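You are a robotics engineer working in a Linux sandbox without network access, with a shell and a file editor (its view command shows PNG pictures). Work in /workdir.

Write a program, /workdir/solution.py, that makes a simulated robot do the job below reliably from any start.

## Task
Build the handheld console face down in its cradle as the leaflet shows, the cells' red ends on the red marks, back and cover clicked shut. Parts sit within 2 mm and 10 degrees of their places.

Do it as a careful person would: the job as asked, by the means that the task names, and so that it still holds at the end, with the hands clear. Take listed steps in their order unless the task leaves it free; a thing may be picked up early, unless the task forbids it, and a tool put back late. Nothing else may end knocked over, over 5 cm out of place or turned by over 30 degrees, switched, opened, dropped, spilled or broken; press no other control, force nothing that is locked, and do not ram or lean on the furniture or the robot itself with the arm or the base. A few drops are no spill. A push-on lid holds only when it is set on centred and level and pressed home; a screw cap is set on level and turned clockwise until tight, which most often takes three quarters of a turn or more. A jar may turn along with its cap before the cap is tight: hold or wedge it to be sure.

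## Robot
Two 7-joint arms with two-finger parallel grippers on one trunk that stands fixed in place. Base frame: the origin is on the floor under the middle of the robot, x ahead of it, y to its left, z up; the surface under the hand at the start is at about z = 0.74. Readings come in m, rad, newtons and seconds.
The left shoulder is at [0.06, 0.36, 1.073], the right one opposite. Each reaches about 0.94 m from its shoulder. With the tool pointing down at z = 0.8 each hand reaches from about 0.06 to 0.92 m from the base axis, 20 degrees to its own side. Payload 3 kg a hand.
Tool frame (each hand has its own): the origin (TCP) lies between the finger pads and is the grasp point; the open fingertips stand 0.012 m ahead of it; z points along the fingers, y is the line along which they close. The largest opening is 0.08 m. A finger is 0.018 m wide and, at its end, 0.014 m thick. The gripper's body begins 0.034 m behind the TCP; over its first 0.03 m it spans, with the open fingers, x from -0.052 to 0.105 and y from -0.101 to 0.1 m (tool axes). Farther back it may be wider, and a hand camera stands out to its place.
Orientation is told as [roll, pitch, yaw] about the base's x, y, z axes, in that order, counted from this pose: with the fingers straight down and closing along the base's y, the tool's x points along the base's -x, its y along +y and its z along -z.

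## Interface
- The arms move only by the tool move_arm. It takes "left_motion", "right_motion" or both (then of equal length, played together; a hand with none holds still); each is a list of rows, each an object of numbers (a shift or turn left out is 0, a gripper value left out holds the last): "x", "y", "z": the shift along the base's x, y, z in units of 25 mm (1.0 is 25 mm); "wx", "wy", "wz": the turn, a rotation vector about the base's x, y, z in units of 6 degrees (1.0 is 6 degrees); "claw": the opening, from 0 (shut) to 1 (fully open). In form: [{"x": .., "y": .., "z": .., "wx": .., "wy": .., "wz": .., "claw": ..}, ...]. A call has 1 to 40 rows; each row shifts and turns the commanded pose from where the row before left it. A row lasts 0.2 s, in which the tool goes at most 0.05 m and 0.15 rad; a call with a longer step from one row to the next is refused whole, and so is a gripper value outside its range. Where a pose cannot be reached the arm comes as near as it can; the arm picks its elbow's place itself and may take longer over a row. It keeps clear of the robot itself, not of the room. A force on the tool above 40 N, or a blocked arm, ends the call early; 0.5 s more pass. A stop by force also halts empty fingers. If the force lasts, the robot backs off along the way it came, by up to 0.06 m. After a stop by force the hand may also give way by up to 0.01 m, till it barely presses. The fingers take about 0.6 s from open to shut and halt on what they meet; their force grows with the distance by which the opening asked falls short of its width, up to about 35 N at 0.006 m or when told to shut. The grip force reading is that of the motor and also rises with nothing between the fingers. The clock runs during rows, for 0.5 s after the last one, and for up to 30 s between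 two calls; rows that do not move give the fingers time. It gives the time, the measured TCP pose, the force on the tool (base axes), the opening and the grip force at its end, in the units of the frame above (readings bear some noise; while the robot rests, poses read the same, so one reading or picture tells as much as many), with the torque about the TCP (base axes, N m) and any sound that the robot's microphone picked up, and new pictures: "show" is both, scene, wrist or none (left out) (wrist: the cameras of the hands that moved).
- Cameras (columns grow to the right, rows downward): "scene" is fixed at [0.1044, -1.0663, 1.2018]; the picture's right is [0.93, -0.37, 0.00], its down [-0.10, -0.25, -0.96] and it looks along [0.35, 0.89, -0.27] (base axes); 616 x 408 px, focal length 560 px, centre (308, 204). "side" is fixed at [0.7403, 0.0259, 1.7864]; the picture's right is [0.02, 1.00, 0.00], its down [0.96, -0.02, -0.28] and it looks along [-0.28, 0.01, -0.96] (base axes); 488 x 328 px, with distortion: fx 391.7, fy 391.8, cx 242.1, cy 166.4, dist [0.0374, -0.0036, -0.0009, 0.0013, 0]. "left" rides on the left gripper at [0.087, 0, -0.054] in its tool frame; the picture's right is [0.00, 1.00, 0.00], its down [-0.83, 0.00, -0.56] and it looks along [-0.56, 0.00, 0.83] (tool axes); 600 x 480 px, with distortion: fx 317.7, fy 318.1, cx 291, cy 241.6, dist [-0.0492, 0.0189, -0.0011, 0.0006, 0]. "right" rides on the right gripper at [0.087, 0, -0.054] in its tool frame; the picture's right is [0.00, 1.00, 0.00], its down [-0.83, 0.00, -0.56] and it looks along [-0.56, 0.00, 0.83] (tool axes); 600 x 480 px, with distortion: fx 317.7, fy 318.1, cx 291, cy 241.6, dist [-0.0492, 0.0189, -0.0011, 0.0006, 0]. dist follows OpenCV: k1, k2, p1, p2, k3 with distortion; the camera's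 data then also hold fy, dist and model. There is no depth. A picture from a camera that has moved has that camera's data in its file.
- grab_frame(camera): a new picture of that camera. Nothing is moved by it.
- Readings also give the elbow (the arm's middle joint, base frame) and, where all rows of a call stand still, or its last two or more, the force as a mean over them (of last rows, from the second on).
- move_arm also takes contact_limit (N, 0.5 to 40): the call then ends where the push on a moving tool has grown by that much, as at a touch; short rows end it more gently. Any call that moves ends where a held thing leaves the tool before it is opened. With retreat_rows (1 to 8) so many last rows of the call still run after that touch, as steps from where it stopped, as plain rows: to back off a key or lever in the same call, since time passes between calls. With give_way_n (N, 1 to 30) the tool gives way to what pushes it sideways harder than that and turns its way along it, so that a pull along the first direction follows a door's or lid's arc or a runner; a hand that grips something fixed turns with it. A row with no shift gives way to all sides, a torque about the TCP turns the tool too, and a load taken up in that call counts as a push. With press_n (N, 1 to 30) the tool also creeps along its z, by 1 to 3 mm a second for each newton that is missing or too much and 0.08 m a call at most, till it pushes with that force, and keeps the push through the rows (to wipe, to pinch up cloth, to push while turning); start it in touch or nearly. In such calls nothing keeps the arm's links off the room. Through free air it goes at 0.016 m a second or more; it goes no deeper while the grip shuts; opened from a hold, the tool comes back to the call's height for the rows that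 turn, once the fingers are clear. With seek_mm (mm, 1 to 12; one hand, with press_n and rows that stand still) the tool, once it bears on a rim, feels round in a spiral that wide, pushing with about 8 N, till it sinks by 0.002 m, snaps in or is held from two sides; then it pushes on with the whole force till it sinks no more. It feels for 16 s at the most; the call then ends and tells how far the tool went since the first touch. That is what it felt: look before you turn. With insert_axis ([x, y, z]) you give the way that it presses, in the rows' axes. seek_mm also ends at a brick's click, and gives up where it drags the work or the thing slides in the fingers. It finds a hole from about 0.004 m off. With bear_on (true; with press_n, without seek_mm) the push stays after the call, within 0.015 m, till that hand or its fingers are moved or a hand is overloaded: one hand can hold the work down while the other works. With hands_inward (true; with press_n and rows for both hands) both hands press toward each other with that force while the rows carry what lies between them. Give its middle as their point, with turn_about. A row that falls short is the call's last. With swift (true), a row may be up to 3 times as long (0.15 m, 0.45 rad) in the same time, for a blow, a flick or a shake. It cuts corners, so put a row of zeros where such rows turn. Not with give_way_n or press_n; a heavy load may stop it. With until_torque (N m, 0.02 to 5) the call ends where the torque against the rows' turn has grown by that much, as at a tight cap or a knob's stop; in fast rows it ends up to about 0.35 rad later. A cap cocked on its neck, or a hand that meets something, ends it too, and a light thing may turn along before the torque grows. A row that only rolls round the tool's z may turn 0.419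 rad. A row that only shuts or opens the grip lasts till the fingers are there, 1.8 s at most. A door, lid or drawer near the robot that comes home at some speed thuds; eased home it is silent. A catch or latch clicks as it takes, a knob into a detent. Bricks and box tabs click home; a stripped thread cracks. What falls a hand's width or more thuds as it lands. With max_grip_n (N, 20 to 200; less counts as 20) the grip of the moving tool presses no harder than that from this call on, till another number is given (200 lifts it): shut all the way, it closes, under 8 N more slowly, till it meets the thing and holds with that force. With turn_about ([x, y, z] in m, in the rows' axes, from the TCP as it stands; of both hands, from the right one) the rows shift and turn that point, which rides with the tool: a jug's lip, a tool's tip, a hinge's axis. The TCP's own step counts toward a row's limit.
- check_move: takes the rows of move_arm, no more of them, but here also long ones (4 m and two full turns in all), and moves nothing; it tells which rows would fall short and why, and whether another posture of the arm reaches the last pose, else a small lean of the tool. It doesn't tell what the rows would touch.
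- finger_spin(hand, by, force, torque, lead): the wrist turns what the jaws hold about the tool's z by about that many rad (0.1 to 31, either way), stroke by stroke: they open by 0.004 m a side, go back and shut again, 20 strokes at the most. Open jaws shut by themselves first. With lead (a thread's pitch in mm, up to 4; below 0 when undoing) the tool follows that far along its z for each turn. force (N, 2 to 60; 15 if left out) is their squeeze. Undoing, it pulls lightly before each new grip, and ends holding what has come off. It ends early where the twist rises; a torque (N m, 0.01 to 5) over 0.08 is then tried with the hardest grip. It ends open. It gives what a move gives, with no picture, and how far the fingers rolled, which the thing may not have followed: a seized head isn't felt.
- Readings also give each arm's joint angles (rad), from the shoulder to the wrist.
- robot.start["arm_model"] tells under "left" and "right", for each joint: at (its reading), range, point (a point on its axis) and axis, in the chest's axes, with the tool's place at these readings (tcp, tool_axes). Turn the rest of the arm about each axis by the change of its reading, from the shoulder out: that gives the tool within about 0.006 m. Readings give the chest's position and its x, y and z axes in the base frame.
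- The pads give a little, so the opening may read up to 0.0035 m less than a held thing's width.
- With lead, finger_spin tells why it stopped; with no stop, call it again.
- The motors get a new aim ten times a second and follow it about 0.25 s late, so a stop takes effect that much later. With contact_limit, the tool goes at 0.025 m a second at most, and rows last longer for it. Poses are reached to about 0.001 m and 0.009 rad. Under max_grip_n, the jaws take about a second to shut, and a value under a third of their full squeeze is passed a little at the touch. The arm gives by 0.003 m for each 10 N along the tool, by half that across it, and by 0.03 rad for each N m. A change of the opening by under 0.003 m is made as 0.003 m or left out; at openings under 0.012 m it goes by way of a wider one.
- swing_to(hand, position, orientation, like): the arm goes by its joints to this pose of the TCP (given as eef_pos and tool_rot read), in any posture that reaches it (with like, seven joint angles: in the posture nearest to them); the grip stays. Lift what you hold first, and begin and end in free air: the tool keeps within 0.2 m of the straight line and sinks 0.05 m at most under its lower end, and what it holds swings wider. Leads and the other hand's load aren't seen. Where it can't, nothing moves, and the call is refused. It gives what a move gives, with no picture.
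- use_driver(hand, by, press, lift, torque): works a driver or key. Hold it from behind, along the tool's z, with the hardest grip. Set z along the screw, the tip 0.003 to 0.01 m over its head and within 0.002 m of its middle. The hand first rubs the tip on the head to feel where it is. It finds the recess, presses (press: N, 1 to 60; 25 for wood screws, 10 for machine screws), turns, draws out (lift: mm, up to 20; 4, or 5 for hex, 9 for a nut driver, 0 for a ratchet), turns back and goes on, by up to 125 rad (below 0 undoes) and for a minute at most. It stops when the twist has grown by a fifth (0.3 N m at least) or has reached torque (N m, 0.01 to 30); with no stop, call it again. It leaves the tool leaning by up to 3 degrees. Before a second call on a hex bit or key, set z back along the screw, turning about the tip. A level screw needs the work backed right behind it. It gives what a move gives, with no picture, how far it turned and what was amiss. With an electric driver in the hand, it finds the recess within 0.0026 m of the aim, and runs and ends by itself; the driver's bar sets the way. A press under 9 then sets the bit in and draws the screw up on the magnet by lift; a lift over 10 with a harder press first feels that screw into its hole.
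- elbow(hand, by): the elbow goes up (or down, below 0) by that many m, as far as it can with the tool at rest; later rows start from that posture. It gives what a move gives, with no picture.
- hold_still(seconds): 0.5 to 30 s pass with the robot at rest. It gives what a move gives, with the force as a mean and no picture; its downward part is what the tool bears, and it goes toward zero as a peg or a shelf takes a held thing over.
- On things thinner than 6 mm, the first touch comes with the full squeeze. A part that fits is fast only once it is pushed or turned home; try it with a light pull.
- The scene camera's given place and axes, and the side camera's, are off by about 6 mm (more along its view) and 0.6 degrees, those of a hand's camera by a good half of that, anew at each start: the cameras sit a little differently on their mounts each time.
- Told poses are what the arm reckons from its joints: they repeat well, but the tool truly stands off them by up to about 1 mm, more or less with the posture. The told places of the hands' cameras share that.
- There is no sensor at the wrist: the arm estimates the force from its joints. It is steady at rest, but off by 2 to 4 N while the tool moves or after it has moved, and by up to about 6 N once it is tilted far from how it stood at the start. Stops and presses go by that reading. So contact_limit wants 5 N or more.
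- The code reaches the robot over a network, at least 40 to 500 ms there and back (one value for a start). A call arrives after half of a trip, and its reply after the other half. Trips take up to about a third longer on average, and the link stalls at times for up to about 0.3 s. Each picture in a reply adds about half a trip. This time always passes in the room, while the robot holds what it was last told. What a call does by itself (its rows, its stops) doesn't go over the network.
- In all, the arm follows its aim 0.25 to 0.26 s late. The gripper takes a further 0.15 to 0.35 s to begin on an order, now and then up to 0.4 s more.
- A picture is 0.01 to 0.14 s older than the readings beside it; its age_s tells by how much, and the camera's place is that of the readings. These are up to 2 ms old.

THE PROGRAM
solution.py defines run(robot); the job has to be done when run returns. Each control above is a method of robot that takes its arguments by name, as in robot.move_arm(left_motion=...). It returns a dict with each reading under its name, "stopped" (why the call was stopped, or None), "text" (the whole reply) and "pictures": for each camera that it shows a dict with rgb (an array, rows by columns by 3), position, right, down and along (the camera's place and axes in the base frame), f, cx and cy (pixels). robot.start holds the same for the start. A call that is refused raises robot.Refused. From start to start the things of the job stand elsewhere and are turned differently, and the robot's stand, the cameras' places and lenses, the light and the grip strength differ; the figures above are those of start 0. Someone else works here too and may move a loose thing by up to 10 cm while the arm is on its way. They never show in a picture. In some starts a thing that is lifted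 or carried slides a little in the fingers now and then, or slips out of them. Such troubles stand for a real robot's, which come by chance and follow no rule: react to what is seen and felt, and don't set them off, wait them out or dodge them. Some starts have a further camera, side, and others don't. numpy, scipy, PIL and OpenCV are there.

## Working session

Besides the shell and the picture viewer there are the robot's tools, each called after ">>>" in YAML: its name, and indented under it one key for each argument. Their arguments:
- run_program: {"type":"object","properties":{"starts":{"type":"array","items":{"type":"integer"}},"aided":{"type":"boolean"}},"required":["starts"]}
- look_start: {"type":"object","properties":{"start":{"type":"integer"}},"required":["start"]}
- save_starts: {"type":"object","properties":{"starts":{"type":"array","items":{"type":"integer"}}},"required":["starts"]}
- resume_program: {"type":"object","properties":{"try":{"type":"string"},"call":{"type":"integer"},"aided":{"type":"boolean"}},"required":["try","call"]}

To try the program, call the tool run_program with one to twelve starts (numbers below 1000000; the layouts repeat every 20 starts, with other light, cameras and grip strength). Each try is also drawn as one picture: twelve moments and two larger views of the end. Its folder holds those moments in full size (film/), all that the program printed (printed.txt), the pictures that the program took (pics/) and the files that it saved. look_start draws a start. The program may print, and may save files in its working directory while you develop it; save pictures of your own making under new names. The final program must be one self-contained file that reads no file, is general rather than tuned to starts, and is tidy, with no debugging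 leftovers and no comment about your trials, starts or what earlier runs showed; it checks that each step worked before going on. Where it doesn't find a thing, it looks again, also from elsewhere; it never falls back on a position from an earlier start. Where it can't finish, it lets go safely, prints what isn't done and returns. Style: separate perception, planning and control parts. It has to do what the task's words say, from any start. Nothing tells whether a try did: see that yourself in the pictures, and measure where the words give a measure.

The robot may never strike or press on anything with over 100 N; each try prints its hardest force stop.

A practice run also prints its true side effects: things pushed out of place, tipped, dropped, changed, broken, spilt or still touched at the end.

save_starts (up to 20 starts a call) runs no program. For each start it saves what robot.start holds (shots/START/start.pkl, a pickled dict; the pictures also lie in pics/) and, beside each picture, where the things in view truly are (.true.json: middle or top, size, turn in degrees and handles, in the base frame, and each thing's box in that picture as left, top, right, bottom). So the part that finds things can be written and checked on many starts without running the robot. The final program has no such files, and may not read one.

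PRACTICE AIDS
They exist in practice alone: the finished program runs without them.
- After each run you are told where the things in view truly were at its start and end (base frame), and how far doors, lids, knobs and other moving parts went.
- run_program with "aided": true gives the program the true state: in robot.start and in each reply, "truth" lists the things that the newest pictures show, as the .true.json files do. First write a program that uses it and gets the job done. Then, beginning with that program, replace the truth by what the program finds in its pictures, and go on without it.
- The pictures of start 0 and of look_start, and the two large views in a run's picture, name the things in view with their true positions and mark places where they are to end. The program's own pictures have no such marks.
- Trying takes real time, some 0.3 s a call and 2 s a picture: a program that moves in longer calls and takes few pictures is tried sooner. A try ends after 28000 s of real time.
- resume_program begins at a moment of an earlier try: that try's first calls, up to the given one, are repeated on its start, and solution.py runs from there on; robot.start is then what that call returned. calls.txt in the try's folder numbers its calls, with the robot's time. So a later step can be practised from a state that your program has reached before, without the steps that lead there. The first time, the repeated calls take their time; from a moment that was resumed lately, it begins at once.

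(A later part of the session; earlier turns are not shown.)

```bash
cd /workdir && cat src/e_find.py
```

```text
from d_vision import *

# ======================================================================
# Perception: finding the shell and the loose parts.
# ======================================================================


def yellowness(view):
    return (view.smooth[..., 0] - view.smooth[..., 2]) / (view.smooth.sum(2) + 20)


def spot_shell(view, height, yaws=range(-30, 31, 2)):
    """The likeness and rough pose of what looks most like the front shell: a lone yellow frame round a window."""
    cell, low = 2.0, np.array([250.0, -400, height + 6])
    places = low + cell * np.stack(np.mgrid[0:350, 0:400, 0:1], -1)[:, :, 0]
    plan = np.float32(sample(yellowness(view), view.project(places)) > 0.13)
    offsets = cell * np.stack(np.mgrid[-55:56, -55:56, 0:1], -1)[:, :, 0]
    found = []
    for yaw in yaws:
        x, y, _ = np.moveaxis(carry(turn(EZ, -yaw), offsets), -1, 0)
        outside, window = np.maximum(abs(x) - 40, abs(y) - 80), (abs(x - 8) < 20) & (abs(y) < 29)
        zones = (((outside < 0) & ~window, 1), (window, -0.5), ((outside > 0) & (outside < 20), -1))
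        scores = cv2.filter2D(plan, -1, np.float32(sum(sign * zone / zone.sum() for zone, sign in zones)))
        best = np.unravel_index(scores.argmax(), scores.shape)
        found.append((scores[best], level(*places[best][:2], height, yaw)))
    return max(found, key=lambda f: f[0])


def mat_colour(view, shell):
    """The colour of the board's mat round the shell, as this camera sees it."""
    pixels = view.project(carry(shell, [(x, y, BOARD) for x in (-80, -65, 65, 80) for y in range(-100, 101, 5)]))
    return np.median(sample(view.smooth, pixels[view.shows(pixels)][None])[0], 0)


def line_up(view, shell, rough):
    """Moves the view's camera so that its picture of the shell falls on the shell's supposed pose."""
    seen = shell
    if rough:
        plain = copy(view)
        plain.smooth = np.repeat(50 + 200 * yellowness(view)[..., None], 3, 2)
        seen = spot_shell(view, shell[2, 3], [yaw_of(shell)])[1]
        seen = fit([plain], SHELL_OUTLINE, seen, stiffness((5, 5, 5, 0.2, 0.2, 2)), (12, 10, 8, 6, 4))[0]
    starts = [scan([view], FRONT_SHELL, shifted(seen, depth * unit(view.eye - seen[:3, 3])), view.pose[:3, :2].T, 3, 0.6)
              for depth in (-4, 0, 4)]
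    fits = [fit([view], FRONT_SHELL, pose, stiffness((2, 2, 2, 0.3, 0.3, 1)), (3, 3, 2, 2)) for pose, _ in starts]
    view.pose = shell @ inverse(max(fits, key=lambda f: f[1])[0]) @ view.pose


def shell_and_mount(views, shell, mount):
    """The shell's pose and the camera's mount from pictures all round the shell, and the worst picture's support."""
    for attempt in range(4):
        for view in views:
            line_up(view, shell, rough=attempt == 0)
        shell, mount = calibrate(views, FRONT_SHELL, shell, mount, (2, 4, 3, 2, 2, 2))
        worst = min(supports([view], FRONT_SHELL, [shell])[0] for view in views)
        if attempt and worst > 0.4:
            break
    return shell, mount, worst


def thick(view, shell, mask, narrowest):
    """The mask without long stretches that are narrower than so many mm."""
    width = max(3, int(narrowest * view.focal[0] / (view.eye[2] - shell[2, 3]) / 2) * 2 + 1)
    mask = cv2.morphologyEx(np.uint8(mask), cv2.MORPH_CLOSE, cv2.getStructuringElement(cv2.MORPH_CROSS, (3, 3)))
    brush = cv2.getStructuringElement(cv2.MORPH_ELLIPSE, (width, width))
    return mask & cv2.dilate(cv2.morphologyEx(mask, cv2.MORPH_OPEN, brush), brush)


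def outlines_in(mask):
    return [outline[:, 0] for outline in cv2.findContours(mask, cv2.RETR_EXTERNAL, cv2.CHAIN_APPROX_SIMPLE)[0]]


Spot = namedtuple('Spot', 'doubt middle outline cut')


class Bench:
    """What is known of the bench: the front shell's pose, the parts seated in it, and boxes round the loose things."""

    def __init__(self, shell):
        self.shell, self.seated, self.boxes = shell, [], []

    def placed(self, solids):
        return [solid.moved(self.shell) for solid in solids]

    def contents(self):
        return [solid for part in self.seated for solid in part.shape.placed(self.shell @ part.seat)]

    def fixed(self):
        return self.placed(FIXTURES + FRONT_SHELL.bodies) + self.contents()

    def at(self, shell):
        """The same bench with the shell at another pose."""
        other = copy(self)
        other.shell = shell
        return other

    def blockers(self, place, radius):
        """The fixed things that may hide some of a part with this radius at this place."""
        solids = self.placed([PROJECT_BOARD] + CRADLE + FRONT_SHELL.bodies) + self.contents()
        return [solid for solid in solids if solid.distance(place) < radius + 25]

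    def landmark(self):
        """The shape that shows where the console stands, its pose on the front shell, and the solids that lie on it."""
        names = [part.name for part in self.seated]
        if 'back shell' not in names:
            return FRONT_SHELL, np.eye(4), self.contents()
        back, *later = self.seated[names.index('back shell'):]
        return back.shape, back.seat, [solid for part in later for solid in part.shape.placed(self.shell @ part.seat)]

    def shell_in(self, views, blockers=()):
        """The front shell's pose as these pictures have it, and its support."""
        shape, seat, covers = self.landmark()
        pose, support = fit(views, shape, self.shell @ seat, stiffness((1, 1, 0.7, 0.1, 0.1, 0.4)), (5, 4, 3, 2, 2, 2),
                            covers + list(blockers))
        return pose @ inverse(seat), support

    def ground(self, point):
        """The height of the table, the board or the shell's plates under a point."""
        x, y, _ = carry(inverse(self.shell), point)
        on_board = PROJECT_BOARD.distance(np.array([x, y, BOARD])) < 1
        return self.shell[2, 3] + (6 if self.on_console(point) else BOARD if on_board else TABLE)

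    def rested(self, part, pose):
        """The pose set down on the table or the board, if it is very nearly there."""
        points = carry(pose, part.skin)
        lowest = points[points[:, 2].argmin()]
        gap = lowest[2] - self.ground(carry(pose, part.middle))
        flat = flattened(part, pose)[1] < 1
        return shifted(pose, -gap * EZ) if flat and abs(gap) < 3.5 and not self.on_console(lowest) else pose

    def on_console(self, point):
        return (abs(carry(inverse(self.shell), point)[:2]) < (40, 80)).all()

    def off_board(self, point):
        return PROJECT_BOARD.distance(carry(inverse(self.shell), point))

    def hidden(self, view, screens):
        """The pixels that show the fingers, the leaflet, what is beyond the table, or one of the screens."""
        return view.covered(view.fingers + self.placed([LEAFLET, BEYOND_TABLE]) + screens, 1.5, self.shell[2, 3] + TABLE)

    def console_screens(self):
        return self.placed([box(40, 80, (BOARD, 14))] + CRADLE) + [s for s in self.contents() if s.half.max() > 17]

    def screens_for(self, part, place):
        """The solids that could be mistaken for the part round a place: within the console, only those of its colours."""
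        if not self.on_console(place):
            return self.console_screens()
        alike = [other for other in self.seated if set(other.colours) & set(part.colours)]
        return self.placed(CRADLE) + [solid for other in alike for solid in other.shape.placed(self.shell @ other.seat)]

    def footprint(self, view, outline, height):
        """The level pose and the sides of the rectangle round an outline, for a thing seen at this height."""
        z = self.ground(view.on_level(outline.mean(0), self.shell[2, 3])[0]) + height
        (x, y), sides, yaw = cv2.minAreaRect(np.float32(view.on_level(outline, z)[:, :2]))
        return level(x, y, z, yaw), np.array(sides) + 0.01

    def spots(self, view, part, screens=None):
        """The patches of the picture that could be the part, the least doubtful first."""
        hidden = self.hidden(view, self.console_screens() if screens is None else screens)
        hidden[[0, -1]] = hidden[:, [0, -1]] = True
        telling = [name for name, least in part.colours.items() if least and name != 'black']
        mask = (thick(view, self.shell, view.coloured(part.colours) & ~hidden, 4.5)
                | thick(view, self.shell, view.coloured(telling) & ~hidden, 0))
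        spots = []
        for outline in outlines_in(mask):
            pose, sides = self.footprint(view, outline, 0.7 * part.size[2])
            ratios = np.log(np.sort(sides) / np.sort(part.size)[1:])
            if ratios.sum() > -1.8:
                patch = cv2.fillPoly(np.zeros(hidden.shape, np.uint8), [outline], 1)
                inside, ring = view.labels[patch > 0], cv2.dilate(patch, np.ones((9, 9))) > patch
                doubt = (abs(ratios) * np.where(ratios < 0, (0.6, 1.0), (0.5, 1.5))).sum() + 0.3 * hidden[ring].any()
                doubt += sum(0.5 * max(0, 1 - share(inside, [name]) / least) for name, least in part.colours.items() if least)
                doubt += ('white' not in part.colours) * share(inside, ['white'])
                doubt += 0.8 * max(0, 0.7 - share(view.labels[ring], ['mat', 'table', 'tan', 'black']))
                spots.append(Spot(doubt + self.off_board(pose[:3, 3]) / 300, pose[:3, 3], outline, hidden[ring].any()))
        return sorted(spots, key=lambda spot: spot.doubt)

    def note(self, view, screens=()):
        """Renews the boxes round the compact things that a picture from above shows; the screens get none."""
        def plainly_shown(solid):
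            corners = solid.skin(1000)
            return view.shows(view.project(corners)).all() and not any(f.hides(corners, view.eye).any() for f in view.fingers)

        self.boxes = [solid for solid in self.boxes if not plainly_shown(solid)
                      and all(solid.distance(screen.pose[:3, 3]) > 0 for screen in screens)]
        mask = ~(view.coloured(['mat', 'table']) | self.hidden(view, self.console_screens() + list(screens)))
        for outline in outlines_in(thick(view, self.shell, mask, 7.5)):
            pose, sides = self.footprint(view, outline, 6)
            compact = cv2.contourArea(outline) > 0.45 * np.prod(cv2.minAreaRect(outline)[1])
            on_table = carry(inverse(self.shell), pose[:3, 3])[0] > -230 and self.off_board(pose[:3, 3]) < 150
            if compact and on_table and sides.max() < 260:
                self.boxes.append(box(*sides / 2, (-6, np.clip(0.6 * sides.min(), 12, 28) - 6)).moved(pose))


def tangent_planes(view, outline):
    """Planes through the camera that touch an outline from all sides, as outward normals and offsets."""
    rays = view.rays(outline) @ view.pose[:3, :3]
    angles = np.arange(24) * np.pi / 12
    across = np.c_[np.cos(angles), np.sin(angles)]
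    reach = (across @ (rays[:, :2] / rays[:, 2:]).T).max(1) + 0.3 / view.focal[0]
    normals = unit(np.c_[across, -reach]) @ view.pose[:3, :3].T
    return normals, normals @ view.eye


def misfit_of(misses, part):
    return np.log(1 + (misses / (0.04 * part.shape.radius + 0.4)) ** 2).mean(-1)


def poses_within(part, normals, offsets, middle):
    """Unlike poses in which the part touches the planes from inside, the best first."""
    hull, radius = part.shape.hull - part.middle, part.shape.radius
    axes = np.concatenate([turns(24)[:, :3, :3], Rotation.random(250, random_state=0).as_matrix()])
    middles = np.tile(middle, (len(axes), 1))
    for scale in (0.4, 0.3, 0.2, 0.15, 0.1, 0.07, 0.05, 0.04, 0.04, 0.04):
        arms = hull[(normals @ axes @ hull.T).argmax(2)] @ axes.transpose(0, 2, 1)
        misses = offsets - ((arms + middles[:, None]) * normals).sum(2)
        rows = np.concatenate([0 * arms + normals, np.cross(arms, normals) / radius], 2)
        weighed = rows.transpose(0, 2, 1) / (1 + (misses[:, None] / (scale * radius + 0.4)) ** 2)
        change = np.linalg.solve(weighed @ rows + 0.1 * np.eye(6), weighed @ misses[..., None])[..., 0]
        middles, axes = middles + change[:, :3], Rotation.from_rotvec(change[:, 3:] / radius).as_matrix() @ axes
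    misfits = misfit_of(misses, part)
    found, left = [], np.argsort(misfits)[:np.sum(misfits < misfits.min() + 0.8)]
    while len(left) and len(found) < 16:
        found.append(frame(middles[left[0]], axes[left[0]]) @ frame(-part.middle))
        likeness = np.einsum('nij,wij->nw', axes[left], axes[left[0]] @ part.ways[:, :3, :3]).max(1)
        left = left[likeness < 1 + 2 * np.cos(np.radians(20))]
    return found


def evidence(views, shape, pose, blockers):
    """The length of the shape's edges that the pictures bear out, less a share of all of it, per mm of its radius."""
    total = 0.0
    for view in views:
        points, tangents = view.edges_of(shape, pose, blockers)
        if len(points):
            points, tangents = carry(pose, points), tangents @ pose[:3, :3].T
            lengths = np.linalg.norm(np.cross(tangents, unit(points - view.eye)), axis=1) * shape.step
            total += lengths @ (view.support(points[None], tangents[None])[0] - 0.25)
    return total / shape.radius / len(views)


def spun(views, part, pose, reach, blockers=()):
    """The pose turned about its z to where the pictures bear it out best."""
    poses = [pose @ turn(EZ, angle) for angle in np.arange(-reach, reach + 0.1, 2.5)]
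    return max(poses, key=lambda p: evidence(views, part.shape, p, blockers))


def marks_shown(views, part, pose):
    """The share of the part's coloured marks that show where this pose would have them."""
    shown = []
    for view, (colour, place) in product(views, part.marks):
        pixel = view.project(carry(pose, place))
        if view.shows(pixel):
            shown.append(view.labels[round(pixel[1]), round(pixel[0])] == COLOURS.index(colour))
    return np.mean(shown) if shown else 0.0


def flattened(part, pose):
    """The pose turned so that the part lies flat on the side that is most nearly down, and by what angle."""
    axis = max(np.r_[pose[:3, :3].T, -pose[:3, :3].T], key=lambda a: a[2])
    turned = nudged(pose @ frame(part.middle), np.r_[0, 0, 0, np.cross(axis, EZ) / np.sinc(np.arccos(min(1, axis[2])) / np.pi)])
    return turned @ frame(-part.middle), np.degrees(np.arccos(min(1, axis[2])))


Sighting = namedtuple('Sighting', 'worth support pose')


def locate(views, outlines, part, middle, blockers, expected=None):
    """The sightings of the part that fit its outlines and edges in the views, the best first."""
    normals, offsets = (np.concatenate(x) for x in zip(*map(tangent_planes, views, outlines)))
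    random = np.random.default_rng(0)

    def tried(pose, lean):
        pose, support = fit(views, part.shape, pose, stiffness((2, 2, 2, lean, lean, 6)), (5, 4, 3, 2, 2, 2), blockers)
        pose = part.upright(pose)
        misfit = misfit_of(offsets - (carry(pose, part.shape.hull) @ normals.T).max(0), part)
        likely = 0.5 * (lean < 1) + part.steadiness * (tilt_of(pose) < 45) + 2 * marks_shown(views, part, pose)
        likely += expected is not None and part.angle_between(expected, pose) < 50
        return Sighting(evidence(views, part.shape, pose, blockers) - misfit + likely, support, pose)

    def tries(pose):
        flat, angle = flattened(part, part.upright(pose))
        return [tried(pose, 6)] + ([tried(flat, 0.001)] if angle < 15 else [])

    def ranked(sightings):
        return sorted(sightings, key=lambda sighting: -sighting.worth)

    guesses = poses_within(part, normals, offsets, middle)
    guesses += [level(*carry(pose, part.middle)[:2], middle[2] - 0.7 * part.size[2], yaw_of(pose)) for pose in guesses[:2]]
    if expected is not None:
        flat = flattened(part, expected)[0]
        guesses.append(shifted(flat, carry(guesses[0], part.middle) - carry(flat, part.middle)))
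    found = ranked(sum(map(tries, guesses), []))
    for count in range(40):
        if count >= 6 and found[0].support > 0.48:
            break
        jolt = random.normal(0, np.r_[1.2, 1.2, 1.2, 3.5 / np.sqrt(part.size @ part.size - part.size ** 2)])
        chosen = found[random.integers(min(len(found), 1 + count % 4 * 2))].pose
        found = ranked(found + tries(chosen @ nudged(frame(part.middle), jolt) @ frame(-part.middle)))
    return ranked(found + tries(spun(views, part, found[0].pose, 45, blockers)))


def pose_near(views, part, seat, blockers):
    """The pose at or a little over its seat at which the pictures bear the part out best, and its support."""
    belief = stiffness((1.5, 1.5, 3, 8, 8, 3))
    fits = [fit(views, part.shape, shifted(seat, height * EZ), belief, (4, 4, 3, 2, 2, 2), blockers) for height in (0, 2, 4, 6.5)]
    return max(fits, key=lambda f: evidence(views, part.shape, f[0], blockers))


def in_hand(view, part, hold, held, directions, reach, spread):
    """The held part's pose in the hand and its support, sought along these axes of the tool round the supposed pose."""
    shape, axes = part.shape, view.hand[:3, :3]
    if hold.soft:
        shape = shape.squeezed(held[1, :3], view.opening / hold.width)
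    pose = scan([view], shape, view.hand @ held, np.array(directions) @ axes.T, reach, 0.4)[0]
    pose, support = fit([view], shape, pose, stiffness(spread, axes), (3, 3, 2, 2, 2, 2))
    return inverse(view.hand) @ pose, support


def as_gripped(view, part, hold, held):
    """Closing fingers draw a part in a little, but don't move it across their pads."""
    return in_hand(view, part, hold, held, [EZ], 4, (0.1, 0.3, 1, 0.7, 0.7, 0.7))


def as_carried(view, part, hold, held):
    """One picture shows well how a part has moved across the line of sight."""
    across = unit(np.cross(EY, carry(held, part.middle) - LENS[:3, 3]))
    return in_hand(view, part, hold, held, [across], 8, (0.5, 0.5, 0.5, 2, 2, 2))


def slid(part, held, seen):
    return np.linalg.norm(carry(seen, part.shape.hull) - carry(held, part.shape.hull), axis=1).mean() > 0.9
```

```bash
cd /workdir && cat src/f_plan.py src/g_control.py
```

```text
from e_find import *

# ======================================================================
# Planning: reach, room, routes, viewpoints and grasps.
# ======================================================================

SHOULDER = dict(left=np.array([60.0, 360, 1073]), right=np.array([60.0, -360, 1073]))
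MIDDLE_SWING = dict(left=-45.0, right=45.0)
NO_LOAD = np.empty((0, 3))


def bearing(side, hand):
    """The yaw at which the wrist would be in the middle of its range."""
    x, y, _ = hand[:3, 3] - SHOULDER[side]
    return np.degrees(np.arctan2(y, x)) + MIDDLE_SWING[side]


def swing(side, hand):
    """How far the wrist is turned from the middle of its range."""
    return wrap(yaw_of(hand @ DOWN) - bearing(side, hand))


def slack(side, hand):
    """The length of arm that is left over with the hand at this pose."""
    wrist = carry(hand, (0, 0, -207)) - SHOULDER[side]
    along = wrist @ hand[:3, 2]
    return 708 - np.hypot(np.linalg.norm(wrist - along * hand[:3, 2]) - 88, along)


def in_reach(side, hand):
    return slack(side, hand) > 0 and abs(swing(side, hand)) < 150


def poses_between(side, start, end, step=40.0):
    """Poses on the straight way from start to end, turning the way round that the wrist allows."""
    yaws = [bearing(side, pose) + swing(side, pose) for pose in (start, end)]
    leans = [twist_between(np.eye(4), pose @ DOWN @ turn(EZ, -yaw)) for pose, yaw in zip((start, end), yaws)]
    change = leans[1] - leans[0]
    count = int(max(np.linalg.norm(change[:3]) / step,
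                    (abs(yaws[1] - yaws[0]) + np.degrees(np.linalg.norm(change[3:]))) / (0.2 * step))) + 1
    return [nudged(np.eye(4), leans[0] + t * change) @ turn(EZ, yaws[0] + t * (yaws[1] - yaws[0])) @ DOWN
            for t in np.arange(1, count + 1) / count]


class Relief:
    """The height of whatever stands highest at each place of a square, with the solids grown by a margin."""

    def __init__(self, solids, middle, half, cell, margin, headroom):
        self.corner, self.cell = np.array(middle[:2]) - half, cell
        self.heights = np.zeros((int(2 * half / cell) + 1,) * 2)
        for solid in solids:
            extent = abs(solid.pose[:2, :3]) @ (solid.half + margin)
            low, high = (np.clip(self.index(solid.pose[:2, 3] + s * extent) + (s > 0), 0, len(self.heights)) for s in SIDES)
            if (high > low).all():
                places = np.stack(np.mgrid[low[0]:high[0], low[1]:high[1], 0:1], -1)[:, :, 0] * cell + (*self.corner, 0)
                enter, leave = solid.pierce(places, EZ, margin)
                patch = self.heights[low[0]:high[0], low[1]:high[1]]
                np.maximum(patch, np.where(enter < leave, leave - margin + headroom, 0), out=patch)

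    def index(self, places):
        return np.rint((places - self.corner) / self.cell).astype(int)

    def room(self, points):
        """By how much the points could sink together before one meets something."""
        i, j = np.clip(self.index(points[:, :2]), 0, len(self.heights) - 1).T
        return (points[:, 2] - self.heights[i, j]).min()


@lru_cache(maxsize=None)
def hand_skin(inner, outer):
    """Points on the fingertips, and on the rest of the hand."""
    return (np.concatenate([s.skin(2) for s in fingertips(inner, outer)]),
            np.concatenate([s.skin(7) for s in shanks(outer)] + [s.skin(14) for s in PALM[:-2]]
                           + [s.skin(40) for s in PALM[-2:]]))


class Site:
    """The things on the bench, coarse all over and fine round one place, for trying the hand in."""

    def __init__(self, solids, middle=(0, 0), margin=1.0):
        self.solids, self.middle, self.margin = solids, middle, margin
        self.coarse = Relief(solids, (600, 0), 750, 3, 8, 2.5)

    @cached_property
    def fine(self):
        return Relief(self.solids, self.middle, 100, 0.5, self.margin, 0.6)

    def room(self, hand, inner, outer):
        """By how much the hand could sink while its fingers go from one opening to the other."""
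        tips, rest = hand_skin(inner, outer)
        return min(self.fine.room(carry(hand, tips)), self.coarse.room(carry(hand, rest)))

    def headroom(self, hand, opening=FULL_OPENING, load=NO_LOAD):
        """By how much the travelling hand, with the points of its load, clears everything."""
        tips, rest = hand_skin(opening, opening)
        return self.coarse.room(carry(hand, np.concatenate([tips[::5], rest, load])))

    def route(self, side, start, end, opening=FULL_OPENING, load=NO_LOAD):
        """Poses that lead from start to end: up as little as need be, across, and down."""
        detours = [[], [hand_pose((min(start[0, 3], end[0, 3]) - 120, (start[1, 3] + end[1, 3]) / 2, 0))]]
        low, high = sorted((start[2, 3], end[2, 3]))
        for rise, detour in sorted(product(range(0, 300, 10), detours), key=lambda o: o[0] + 60 * len(o[1])):
            heights = [max(pose[2, 3], low + rise) for pose in (start, end)]
            heights[1:1] = [max(heights)] * len(detour)
            stops = [shifted(pose, (z - pose[2, 3]) * EZ) for pose, z in zip([start, *detour, end], heights)]
            way = (pose for a, b in zip(stops, stops[1:]) for pose in [a] + poses_between(side, a, b, 20))
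            if all(self.headroom(pose, opening, load) > 6 for pose in way):
                break
        return stops + [end]

    def in_sight(self, target, eye):
        return not any(s.hides(target, eye) for s in self.solids if s.distance(target) > 1)


def looking(target, distance, yaw, pitch):
    """The hand's pose that has the target in the middle of its camera's picture."""
    hand = hand_pose((0, 0, 0), yaw, pitch)
    return shifted(hand, target - carry(hand @ LENS, (0, 0, distance)))


def viewpoints(side, site, hand, target, distance, count, spread=0.0):
    """Hand poses that show the target: first from above, then from sides as unlike as little turning allows."""
    options = [looking(target, distance, yaw, pitch) for yaw in range(0, 360, 20) for pitch in (34, 22, 8, -8)]
    options = [pose for pose in options if in_reach(side, pose) and site.headroom(pose) > 5
               and site.in_sight(target, carry(pose, LENS[:3, 3]))]
    chosen = []

    def axis(pose):
        return (pose @ LENS)[:3, 2]

    def worth(pose):
        effort = abs(swing(side, pose) - swing(side, (chosen or [hand])[-1]))
        if not chosen:
            return -np.degrees(np.arccos(min(1.0, -axis(pose)[2]))) - 0.08 * effort
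        unlike = [np.degrees(np.arccos(min(1.0, axis(pose) @ axis(c)))) + spread * gap_between(pose, c)[1] for c in chosen]
        return min(unlike) - 0.12 * effort

    while len(chosen) < min(count, len(options)):
        chosen.append(max(options, key=worth))
    return chosen


Transfer = namedtuple('Transfer', 'seats side hold grasp opening goal drop')
SEATING_PITCHES = (0, -5, 5, -10, 10, -15, 15, -22, 22, -30, 30)


def released(hold):
    """The opening that lets go of a part."""
    return max(hold.width + 3.6, 13.0)


def grasp_at(hold, angle, pitch, spot, slide=0.0):
    """The hand's pose in the part's axes, at the least bite on a spot of the faces, which slides across the pad."""
    back = np.array([np.sin(np.radians(pitch)), np.cos(np.radians(pitch))]) + 1e-9
    border = min((hold.half * np.sign(back) - spot) / back)
    return (hold.base @ turn(EZ, angle) @ hand_pose((spot[0], 0, spot[1]), 0, pitch)
            @ frame((slide, 0, hold.bite - border - TIP)))


def strain(side, hand):
    """A cost that grows as the arm nears the end of its reach or its wrist's range."""
    return max(0, 30 - slack(side, hand)) / 30 + max(0, abs(swing(side, hand)) - 120) / 30


class Planner:
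    """Plans how a part gets from where it lies into its seat, or to a better place to be taken from."""

    def __init__(self, bench, part, pose, side, boxes, margin):
        self.bench, self.part, self.pose, self.side = bench, part, pose, side
        self.solids = bench.fixed() + boxes
        self.around = Site(self.solids, pose[:3, 3], margin)
        self.with_part = Site(part.shape.placed(pose), pose[:3, 3])
        self.seat = bench.shell @ part.seat

    @cached_property
    def seat_grasps(self):
        """(cost, side, hold, grasp, room) of the grasps with which the part can be let go over its seat."""
        site, found = Site(self.bench.fixed(), self.seat[:3, 3]), []
        for hold in (hold for hold in self.part.holds[:2] if hold.from_above):
            for angle, pitch, slide in product(hold.angles, SEATING_PITCHES, hold.slides):
                grasp = grasp_at(hold, angle, pitch, (slide, 0))
                sides = [side for side in SHOULDER if in_reach(side, self.seat @ grasp)]
                if sides:
                    room = site.room(self.seat @ grasp, hold.width, released(hold))
                    cost = max(0, -room) + 0.1 * abs(pitch) + 0.03 * abs(slide) - 0.2 * np.clip(room, 0, hold.extra)
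                    found += [(cost + strain(side, self.seat @ grasp), side, hold, grasp, room) for side in sides]
        return sorted(found, key=lambda f: f[0])

    def take(self, pose, hold, grasp, spare):
        """The grasp, made deeper by up to the spare length, and the opening to approach with; or None."""
        def room(deeper, opening):
            hand = pose @ grasp @ frame(deeper * EZ)
            skin = carry(inverse(hand) @ pose, self.part.skin)
            if any(tip.distance(skin).min() < 0.4 for tip in fingertips(hold.width + 2, opening)):
                return -np.inf
            return min(self.around.room(hand, hold.width, opening), self.with_part.room(hand, opening, opening))

        for opening in (min(FULL_OPENING, hold.width + 9), released(hold) + 0.4):
            if room(0, opening) >= -hold.graze:
                deeper = np.clip(min(spare, room(0, opening)), 0, hold.extra)
                return grasp @ frame(deeper * EZ * (room(deeper, opening) > -0.01)), opening
        return None

    def transfers(self, places, leeway):
        """The ways to go on with the part, the best first."""
        upright = tilt_of(self.pose) < 5
        if upright:
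            yield from islice(self.seatings(leeway), 6)
        for place in places():
            yield from islice(self.restagings(place), 4)
        if upright:
            yield from islice(self.seatings(15), 12)

    def seatings(self, leeway):
        """Transfers straight into the seat that cost at most the leeway more than the best grasp, the best first."""
        options = []
        for cost, side, hold, grasp, room in self.seat_grasps:
            if cost < self.seat_grasps[0][0] + leeway and len(options) < 1500:
                for way in self.part.ways:
                    hand = self.pose @ way @ grasp
                    if hand[2, 2] < -0.8 and in_reach(side, hand):
                        effort = 0.003 * abs(swing(side, hand) - swing(side, self.seat @ grasp)) + 0.3 * (side != self.side)
                        options.append((cost + effort + strain(side, hand) + 0.03 * tilt_of(hand @ DOWN), side, hold, grasp, room, way))
        for _, side, hold, grasp, room, way in sorted(options, key=lambda o: o[0]):
            taken = self.take(self.pose @ way, hold, grasp, room)
            if taken:
                yield Transfer(True, side, hold, way @ taken[0], taken[1], self.part.seat @ inverse(way), max(0, -room))

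    def restagings(self, place):
        """Transfers that set the part down at the place as nearly upright as can be, the best first."""
        site, options = Site(self.solids, place), []
        puts = (-30, -24, -18, -12, -6, 0, 6, 12, 18, 24, 30, 36, 42, 47)
        ups = np.array([hand_pose((0, 0, 0), 0, put)[2, :3] for put in puts])
        for hold in self.part.holds:
            spots = [k * hold.half * (hold.half == hold.half.max()) for k in (0, -0.6, 0.6, -1, 1)[:5 if hold.half.max() > 8 else 1]]
            for angle, pitch in product(hold.angles, range(-180, 180, 6)):
                axes = hold.base @ hand_pose((0, 0, 0), angle, pitch)
                lean, roll = tilt_of(self.pose @ axes @ DOWN), abs(self.pose[2] @ axes[:, 1])
                if lean < 50 and roll < 0.6:
                    up = ups @ axes[:3, :3].T
                    lie = np.degrees(np.arccos(np.clip((up @ self.part.ways[:, :3, 2].T).max(1), -1, 1)))
                    costs = (0.1 * lie + 0.3 * (up @ (self.part.middle - self.part.shape.hull).T).max(1)
                             + 0.02 * (lean + np.abs(puts)) + 4 * roll)
                    options += [(costs[k] + 0.06 * abs(slide) + 0.1 * abs(spot).sum(), puts[k], hold, (angle, pitch, spot, slide))
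                                for k, spot, slide in product(np.argsort(costs)[:3], spots, (0, -3, 3, -6, 6))]
        for _, put, hold, manner in sorted(options, key=lambda o: o[0]):
            grasp = grasp_at(hold, *manner)
            sides = [side for side in sorted(SHOULDER, key=lambda s: s != self.side) if in_reach(side, self.pose @ grasp)]
            if sides and self.take(self.pose, hold, grasp, 0):
                for side in sorted(sides, key=lambda s: strain(s, self.pose @ grasp)):
                    transfer = self.set_down(site, side, hold, grasp, put, place)
                    if transfer:
                        yield transfer

    def set_down(self, site, side, hold, grasp, pitch, place):
        """The transfer that ends with the hand at this pitch and the part on the place, turned as for its seat; or None."""
        def goal_at(yaw):
            goal = hand_pose((0, 0, 0), yaw, pitch) @ inverse(grasp)
            points = carry(goal, self.part.skin)
            return shifted(goal, place - np.r_[carry(goal, self.part.middle)[:2], points[:, 2].min() - 0.4])

        def awkwardness(goal):
            turned = min(abs(wrap(yaw_of(goal @ way) - yaw_of(self.seat))) for way in self.part.ways[:4])
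            return strain(side, goal @ grasp) + 0.003 * (turned + abs(swing(side, goal @ grasp) - swing(side, self.pose @ grasp)))

        for goal in sorted((g for g in map(goal_at, range(0, 360, 15)) if in_reach(side, g @ grasp)), key=awkwardness):
            room = site.room(goal @ grasp, hold.width, released(hold))
            if room > -1.0 - hold.graze and site.fine.room(carry(goal, self.part.skin)) > -1:
                deeper, opening = self.take(self.pose, hold, grasp, room)
                return Transfer(False, side, hold, deeper, opening, inverse(self.bench.shell) @ goal, max(0, -room))
        return None


def free_places(bench, sides, near):
    """Places on the board that the arms reach well, those with the most room and nearest to a point first."""
    solids = bench.boxes + bench.console_screens() + bench.placed([LEAFLET])
    places = carry(bench.shell, [(x, y, BOARD) for x in range(-150, 80, 10) for y in range(-300, 301, 10)])
    room = np.min([solid.distance(places + 3 * EZ) for solid in solids], 0)
    far = np.max([np.linalg.norm((places - SHOULDER[side])[:, :2], axis=1) for side in sides], 0)
    way = sum(np.linalg.norm(places - point, axis=1) for point in (bench.shell[:3, 3], near))
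    worth = np.minimum(room, 70) - np.maximum(far - 700, 0) - 0.02 * way
    chosen = []
    for place in places[np.argsort(-worth)[:400]]:
        if all(np.linalg.norm(place - other) > 45 for other in chosen):
            chosen.append(place)
    return chosen[:4]
from f_plan import *

# ======================================================================
# Control: the arms.
# ======================================================================


class Setback(Exception):
    """A step did not go as planned."""


def rows_through(start, poses):
    twists = (twist_between(a, b) for a, b in zip([start] + poses, poses))
    return [dict(zip(('x', 'y', 'z', 'wx', 'wy', 'wz'), np.r_[t[:3] / 25, np.degrees(t[3:]) / 6].tolist())) for t in twists]


class Arm:
    """One arm with its gripper and camera. `aim` is where its last order should bring the hand."""

    def __init__(self, robot, side):
        self.robot, self.side = robot, side
        self.offset, self.mount, self.mat_colour, self.clicks = np.zeros(3), LENS, None, 0
        self.read(robot.start)
        self.aim = self.pose
        self.random = np.random.default_rng(0)

    def read(self, reply):
        self.reply = reply
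        axes = Rotation.from_euler('xyz', reply[self.side + '_tool_rot']).as_matrix()
        self.pose = frame(1000 * np.array(reply[self.side + '_eef_pos']) + self.offset, axes) @ DOWN
        self.opening = 1000 * reply[self.side + '_gripper_width']
        self.force = np.array(reply[self.side + '_force'])
        self.clicks += any(word in str(reply.get('heard')) for word in ('snap', 'click'))
        heard(self, reply)  #dev

    def correct(self, by):
        """Adds a shift to all readings of the hand's place."""
        self.offset, self.pose, self.aim = self.offset + by, shifted(self.pose, by), shifted(self.aim, by)

    def view(self):
        """A picture from where the hand stands."""
        if self.side not in self.reply['pictures']:
            self.play([{}], look=True)
        picture = self.reply['pictures'][self.side]
        axes = Rotation.from_matrix(np.array([picture['right'], picture['down'], picture['along']]).T).as_matrix()
        return View(picture, frame(self.pose[:3, 3], axes @ LENS[:3, :3].T), self.opening, self.mount, self.mat_colour)

    def play(self, rows, look=False, **options):
        """Runs the rows, and tells whether they ran to their end."""
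        for first in range(0, len(rows), 40):
            show = 'wrist' if look and first + 40 >= len(rows) else 'none'
            self.read(self.robot.move_arm(**{self.side + '_motion': rows[first:first + 40]}, show=show, **options))
            if self.reply['stopped']:
                self.aim = self.pose
                return False
        return True

    def path(self, targets, step):
        poses = [self.aim]
        for target in targets:
            if max(gap_between(poses[-1], target)) > 0.01:
                poses += poses_between(self.side, poses[-1], target, step)
        return poses[1:]

    def can_follow(self, targets):
        """Whether the arm could go through the targets without falling short."""
        step = 60
        while len(self.path(targets, step)) > 40:
            step *= 1.3
        rows = rows_through(self.aim, self.path(targets, step))
        return 'fall short' not in self.robot.check_move(**{self.side + '_motion': rows})['text']

    def move(self, *targets, step=40.0, opening=None, rest=1, look=False, gain=0.5, **options):
        """Goes through the targets in straight lines, at step mm a row; tells whether it arrived."""
        rows = rows_through(self.aim, self.path(targets, step)) + [{} for _ in range(rest)] or [{}]
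        if opening is not None:
            rows[0]['claw'] = min(1.0, opening / FULL_OPENING)
        self.aim = targets[-1]
        if not self.play(rows, look, **options):
            return False
        distance, angle = gap_between(self.aim, self.pose)
        arrived = distance < 4 and angle < 2
        self.aim = nudged(self.aim, (gain if arrived else 1.0) * twist_between(self.aim, self.pose))
        if not arrived: log('   SHORT', self.side, self.pose[:3, 3], tw(targets[-1], self.pose), round(swing(self.side, targets[-1])), self.reply[self.side + '_joint angles'])  #dev
        return arrived

    def rise(self, by, step=8.0, **options):
        return self.move(shifted(self.aim, by * EZ), step=step, **options)

    def back_off(self, by):
        """Rises after a press, which leaves the arm's order unknown."""
        self.play([{'z': by / 4 / 25}] * 4 + [{}])
        self.aim = self.pose

    def settle(self, target, point, slop):
        """Lands on the target again and again, till a point of the hand is within the slop (across, up) of its place."""
        for count in range(14):
            miss = carry(self.pose, point) - carry(target, point)
            if max(np.hypot(*miss[:2]) / slop[0], abs(miss[2]) / slop[1]) < 1 + max(0, count - 6) / 8:
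                break
            dither = np.r_[0, 0, 0, np.radians(self.random.uniform(-0.25, 0.25, 2)), 0]
            if not self.move(shifted(target, 2 * EZ), nudged(target, dither), gain=max(0.3, 1 / (count + 2))):
                raise Setback('the hand was stopped')
        log('   settle', count, miss, tw(target, self.pose)[3:])  #dev

    def grip(self, opening, look=False, **options):
        return self.play([{'claw': min(1.0, opening / FULL_OPENING)}, {}, {}], look, **options)


class Crew:
    """Both arms at the bench. One works while the other is parked."""

    def __init__(self, robot, table_height):
        self.arms = {side: Arm(robot, side) for side in SHOULDER}
        self.arm = self.arms['left']
        self.bench = Bench(level(640, 0, table_height - TABLE))

    def use(self, side):
        if side != self.arm.side:
            self.go(hand_pose((400, 1.4 * SHOULDER[self.arm.side][1], self.bench.shell[2, 3] + 240)))
            self.arm = self.arms[side]
        return self.arm

    def site(self, solids=()):
        return Site(self.bench.fixed() + self.bench.boxes + list(solids))

    def route(self, start, end, opening=FULL_OPENING, load=NO_LOAD, solids=()):
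        """The way between two poses; a long one stays above anything that may have been put on the board."""
        far = np.linalg.norm((start - end)[:2, 3]) > 80 or gap_between(start, end)[1] > 15
        site = self.site(list(solids) + self.bench.placed([box(1500, 1500, (TABLE, 16))]) * bool(far))
        return site.route(self.arm.side, start, end, opening, load)

    def go(self, pose, solids=(), look=False):
        """Takes the empty hand to a pose, or as near as it comes; the solids are further things in its way."""
        self.arm.move(*self.route(self.arm.aim, pose, solids=solids), opening=FULL_OPENING, look=look)
        if self.arm.reply['stopped']:
            raise Setback('the hand met something on its way')

    def view_from(self, pose, solids=()):
        self.go(pose, solids, look=True)
        return self.arm.view()

    def viewpoints(self, target, distance, count, spread=0.0):
        """Poses that show the target, for the working arm if it has good ones, or else for the other."""
        site = self.site()
        options = {side: viewpoints(side, site, arm.aim, target, distance, count, spread) for side, arm in self.arms.items()}

        def worth(side):
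            poses = options[side]
            return len(poses) and len(poses) - 3 * (poses[0] @ LENS)[2, 2] + 0.3 * (side == self.arm.side)

        return options[self.use(max(options, key=worth)).side]
```

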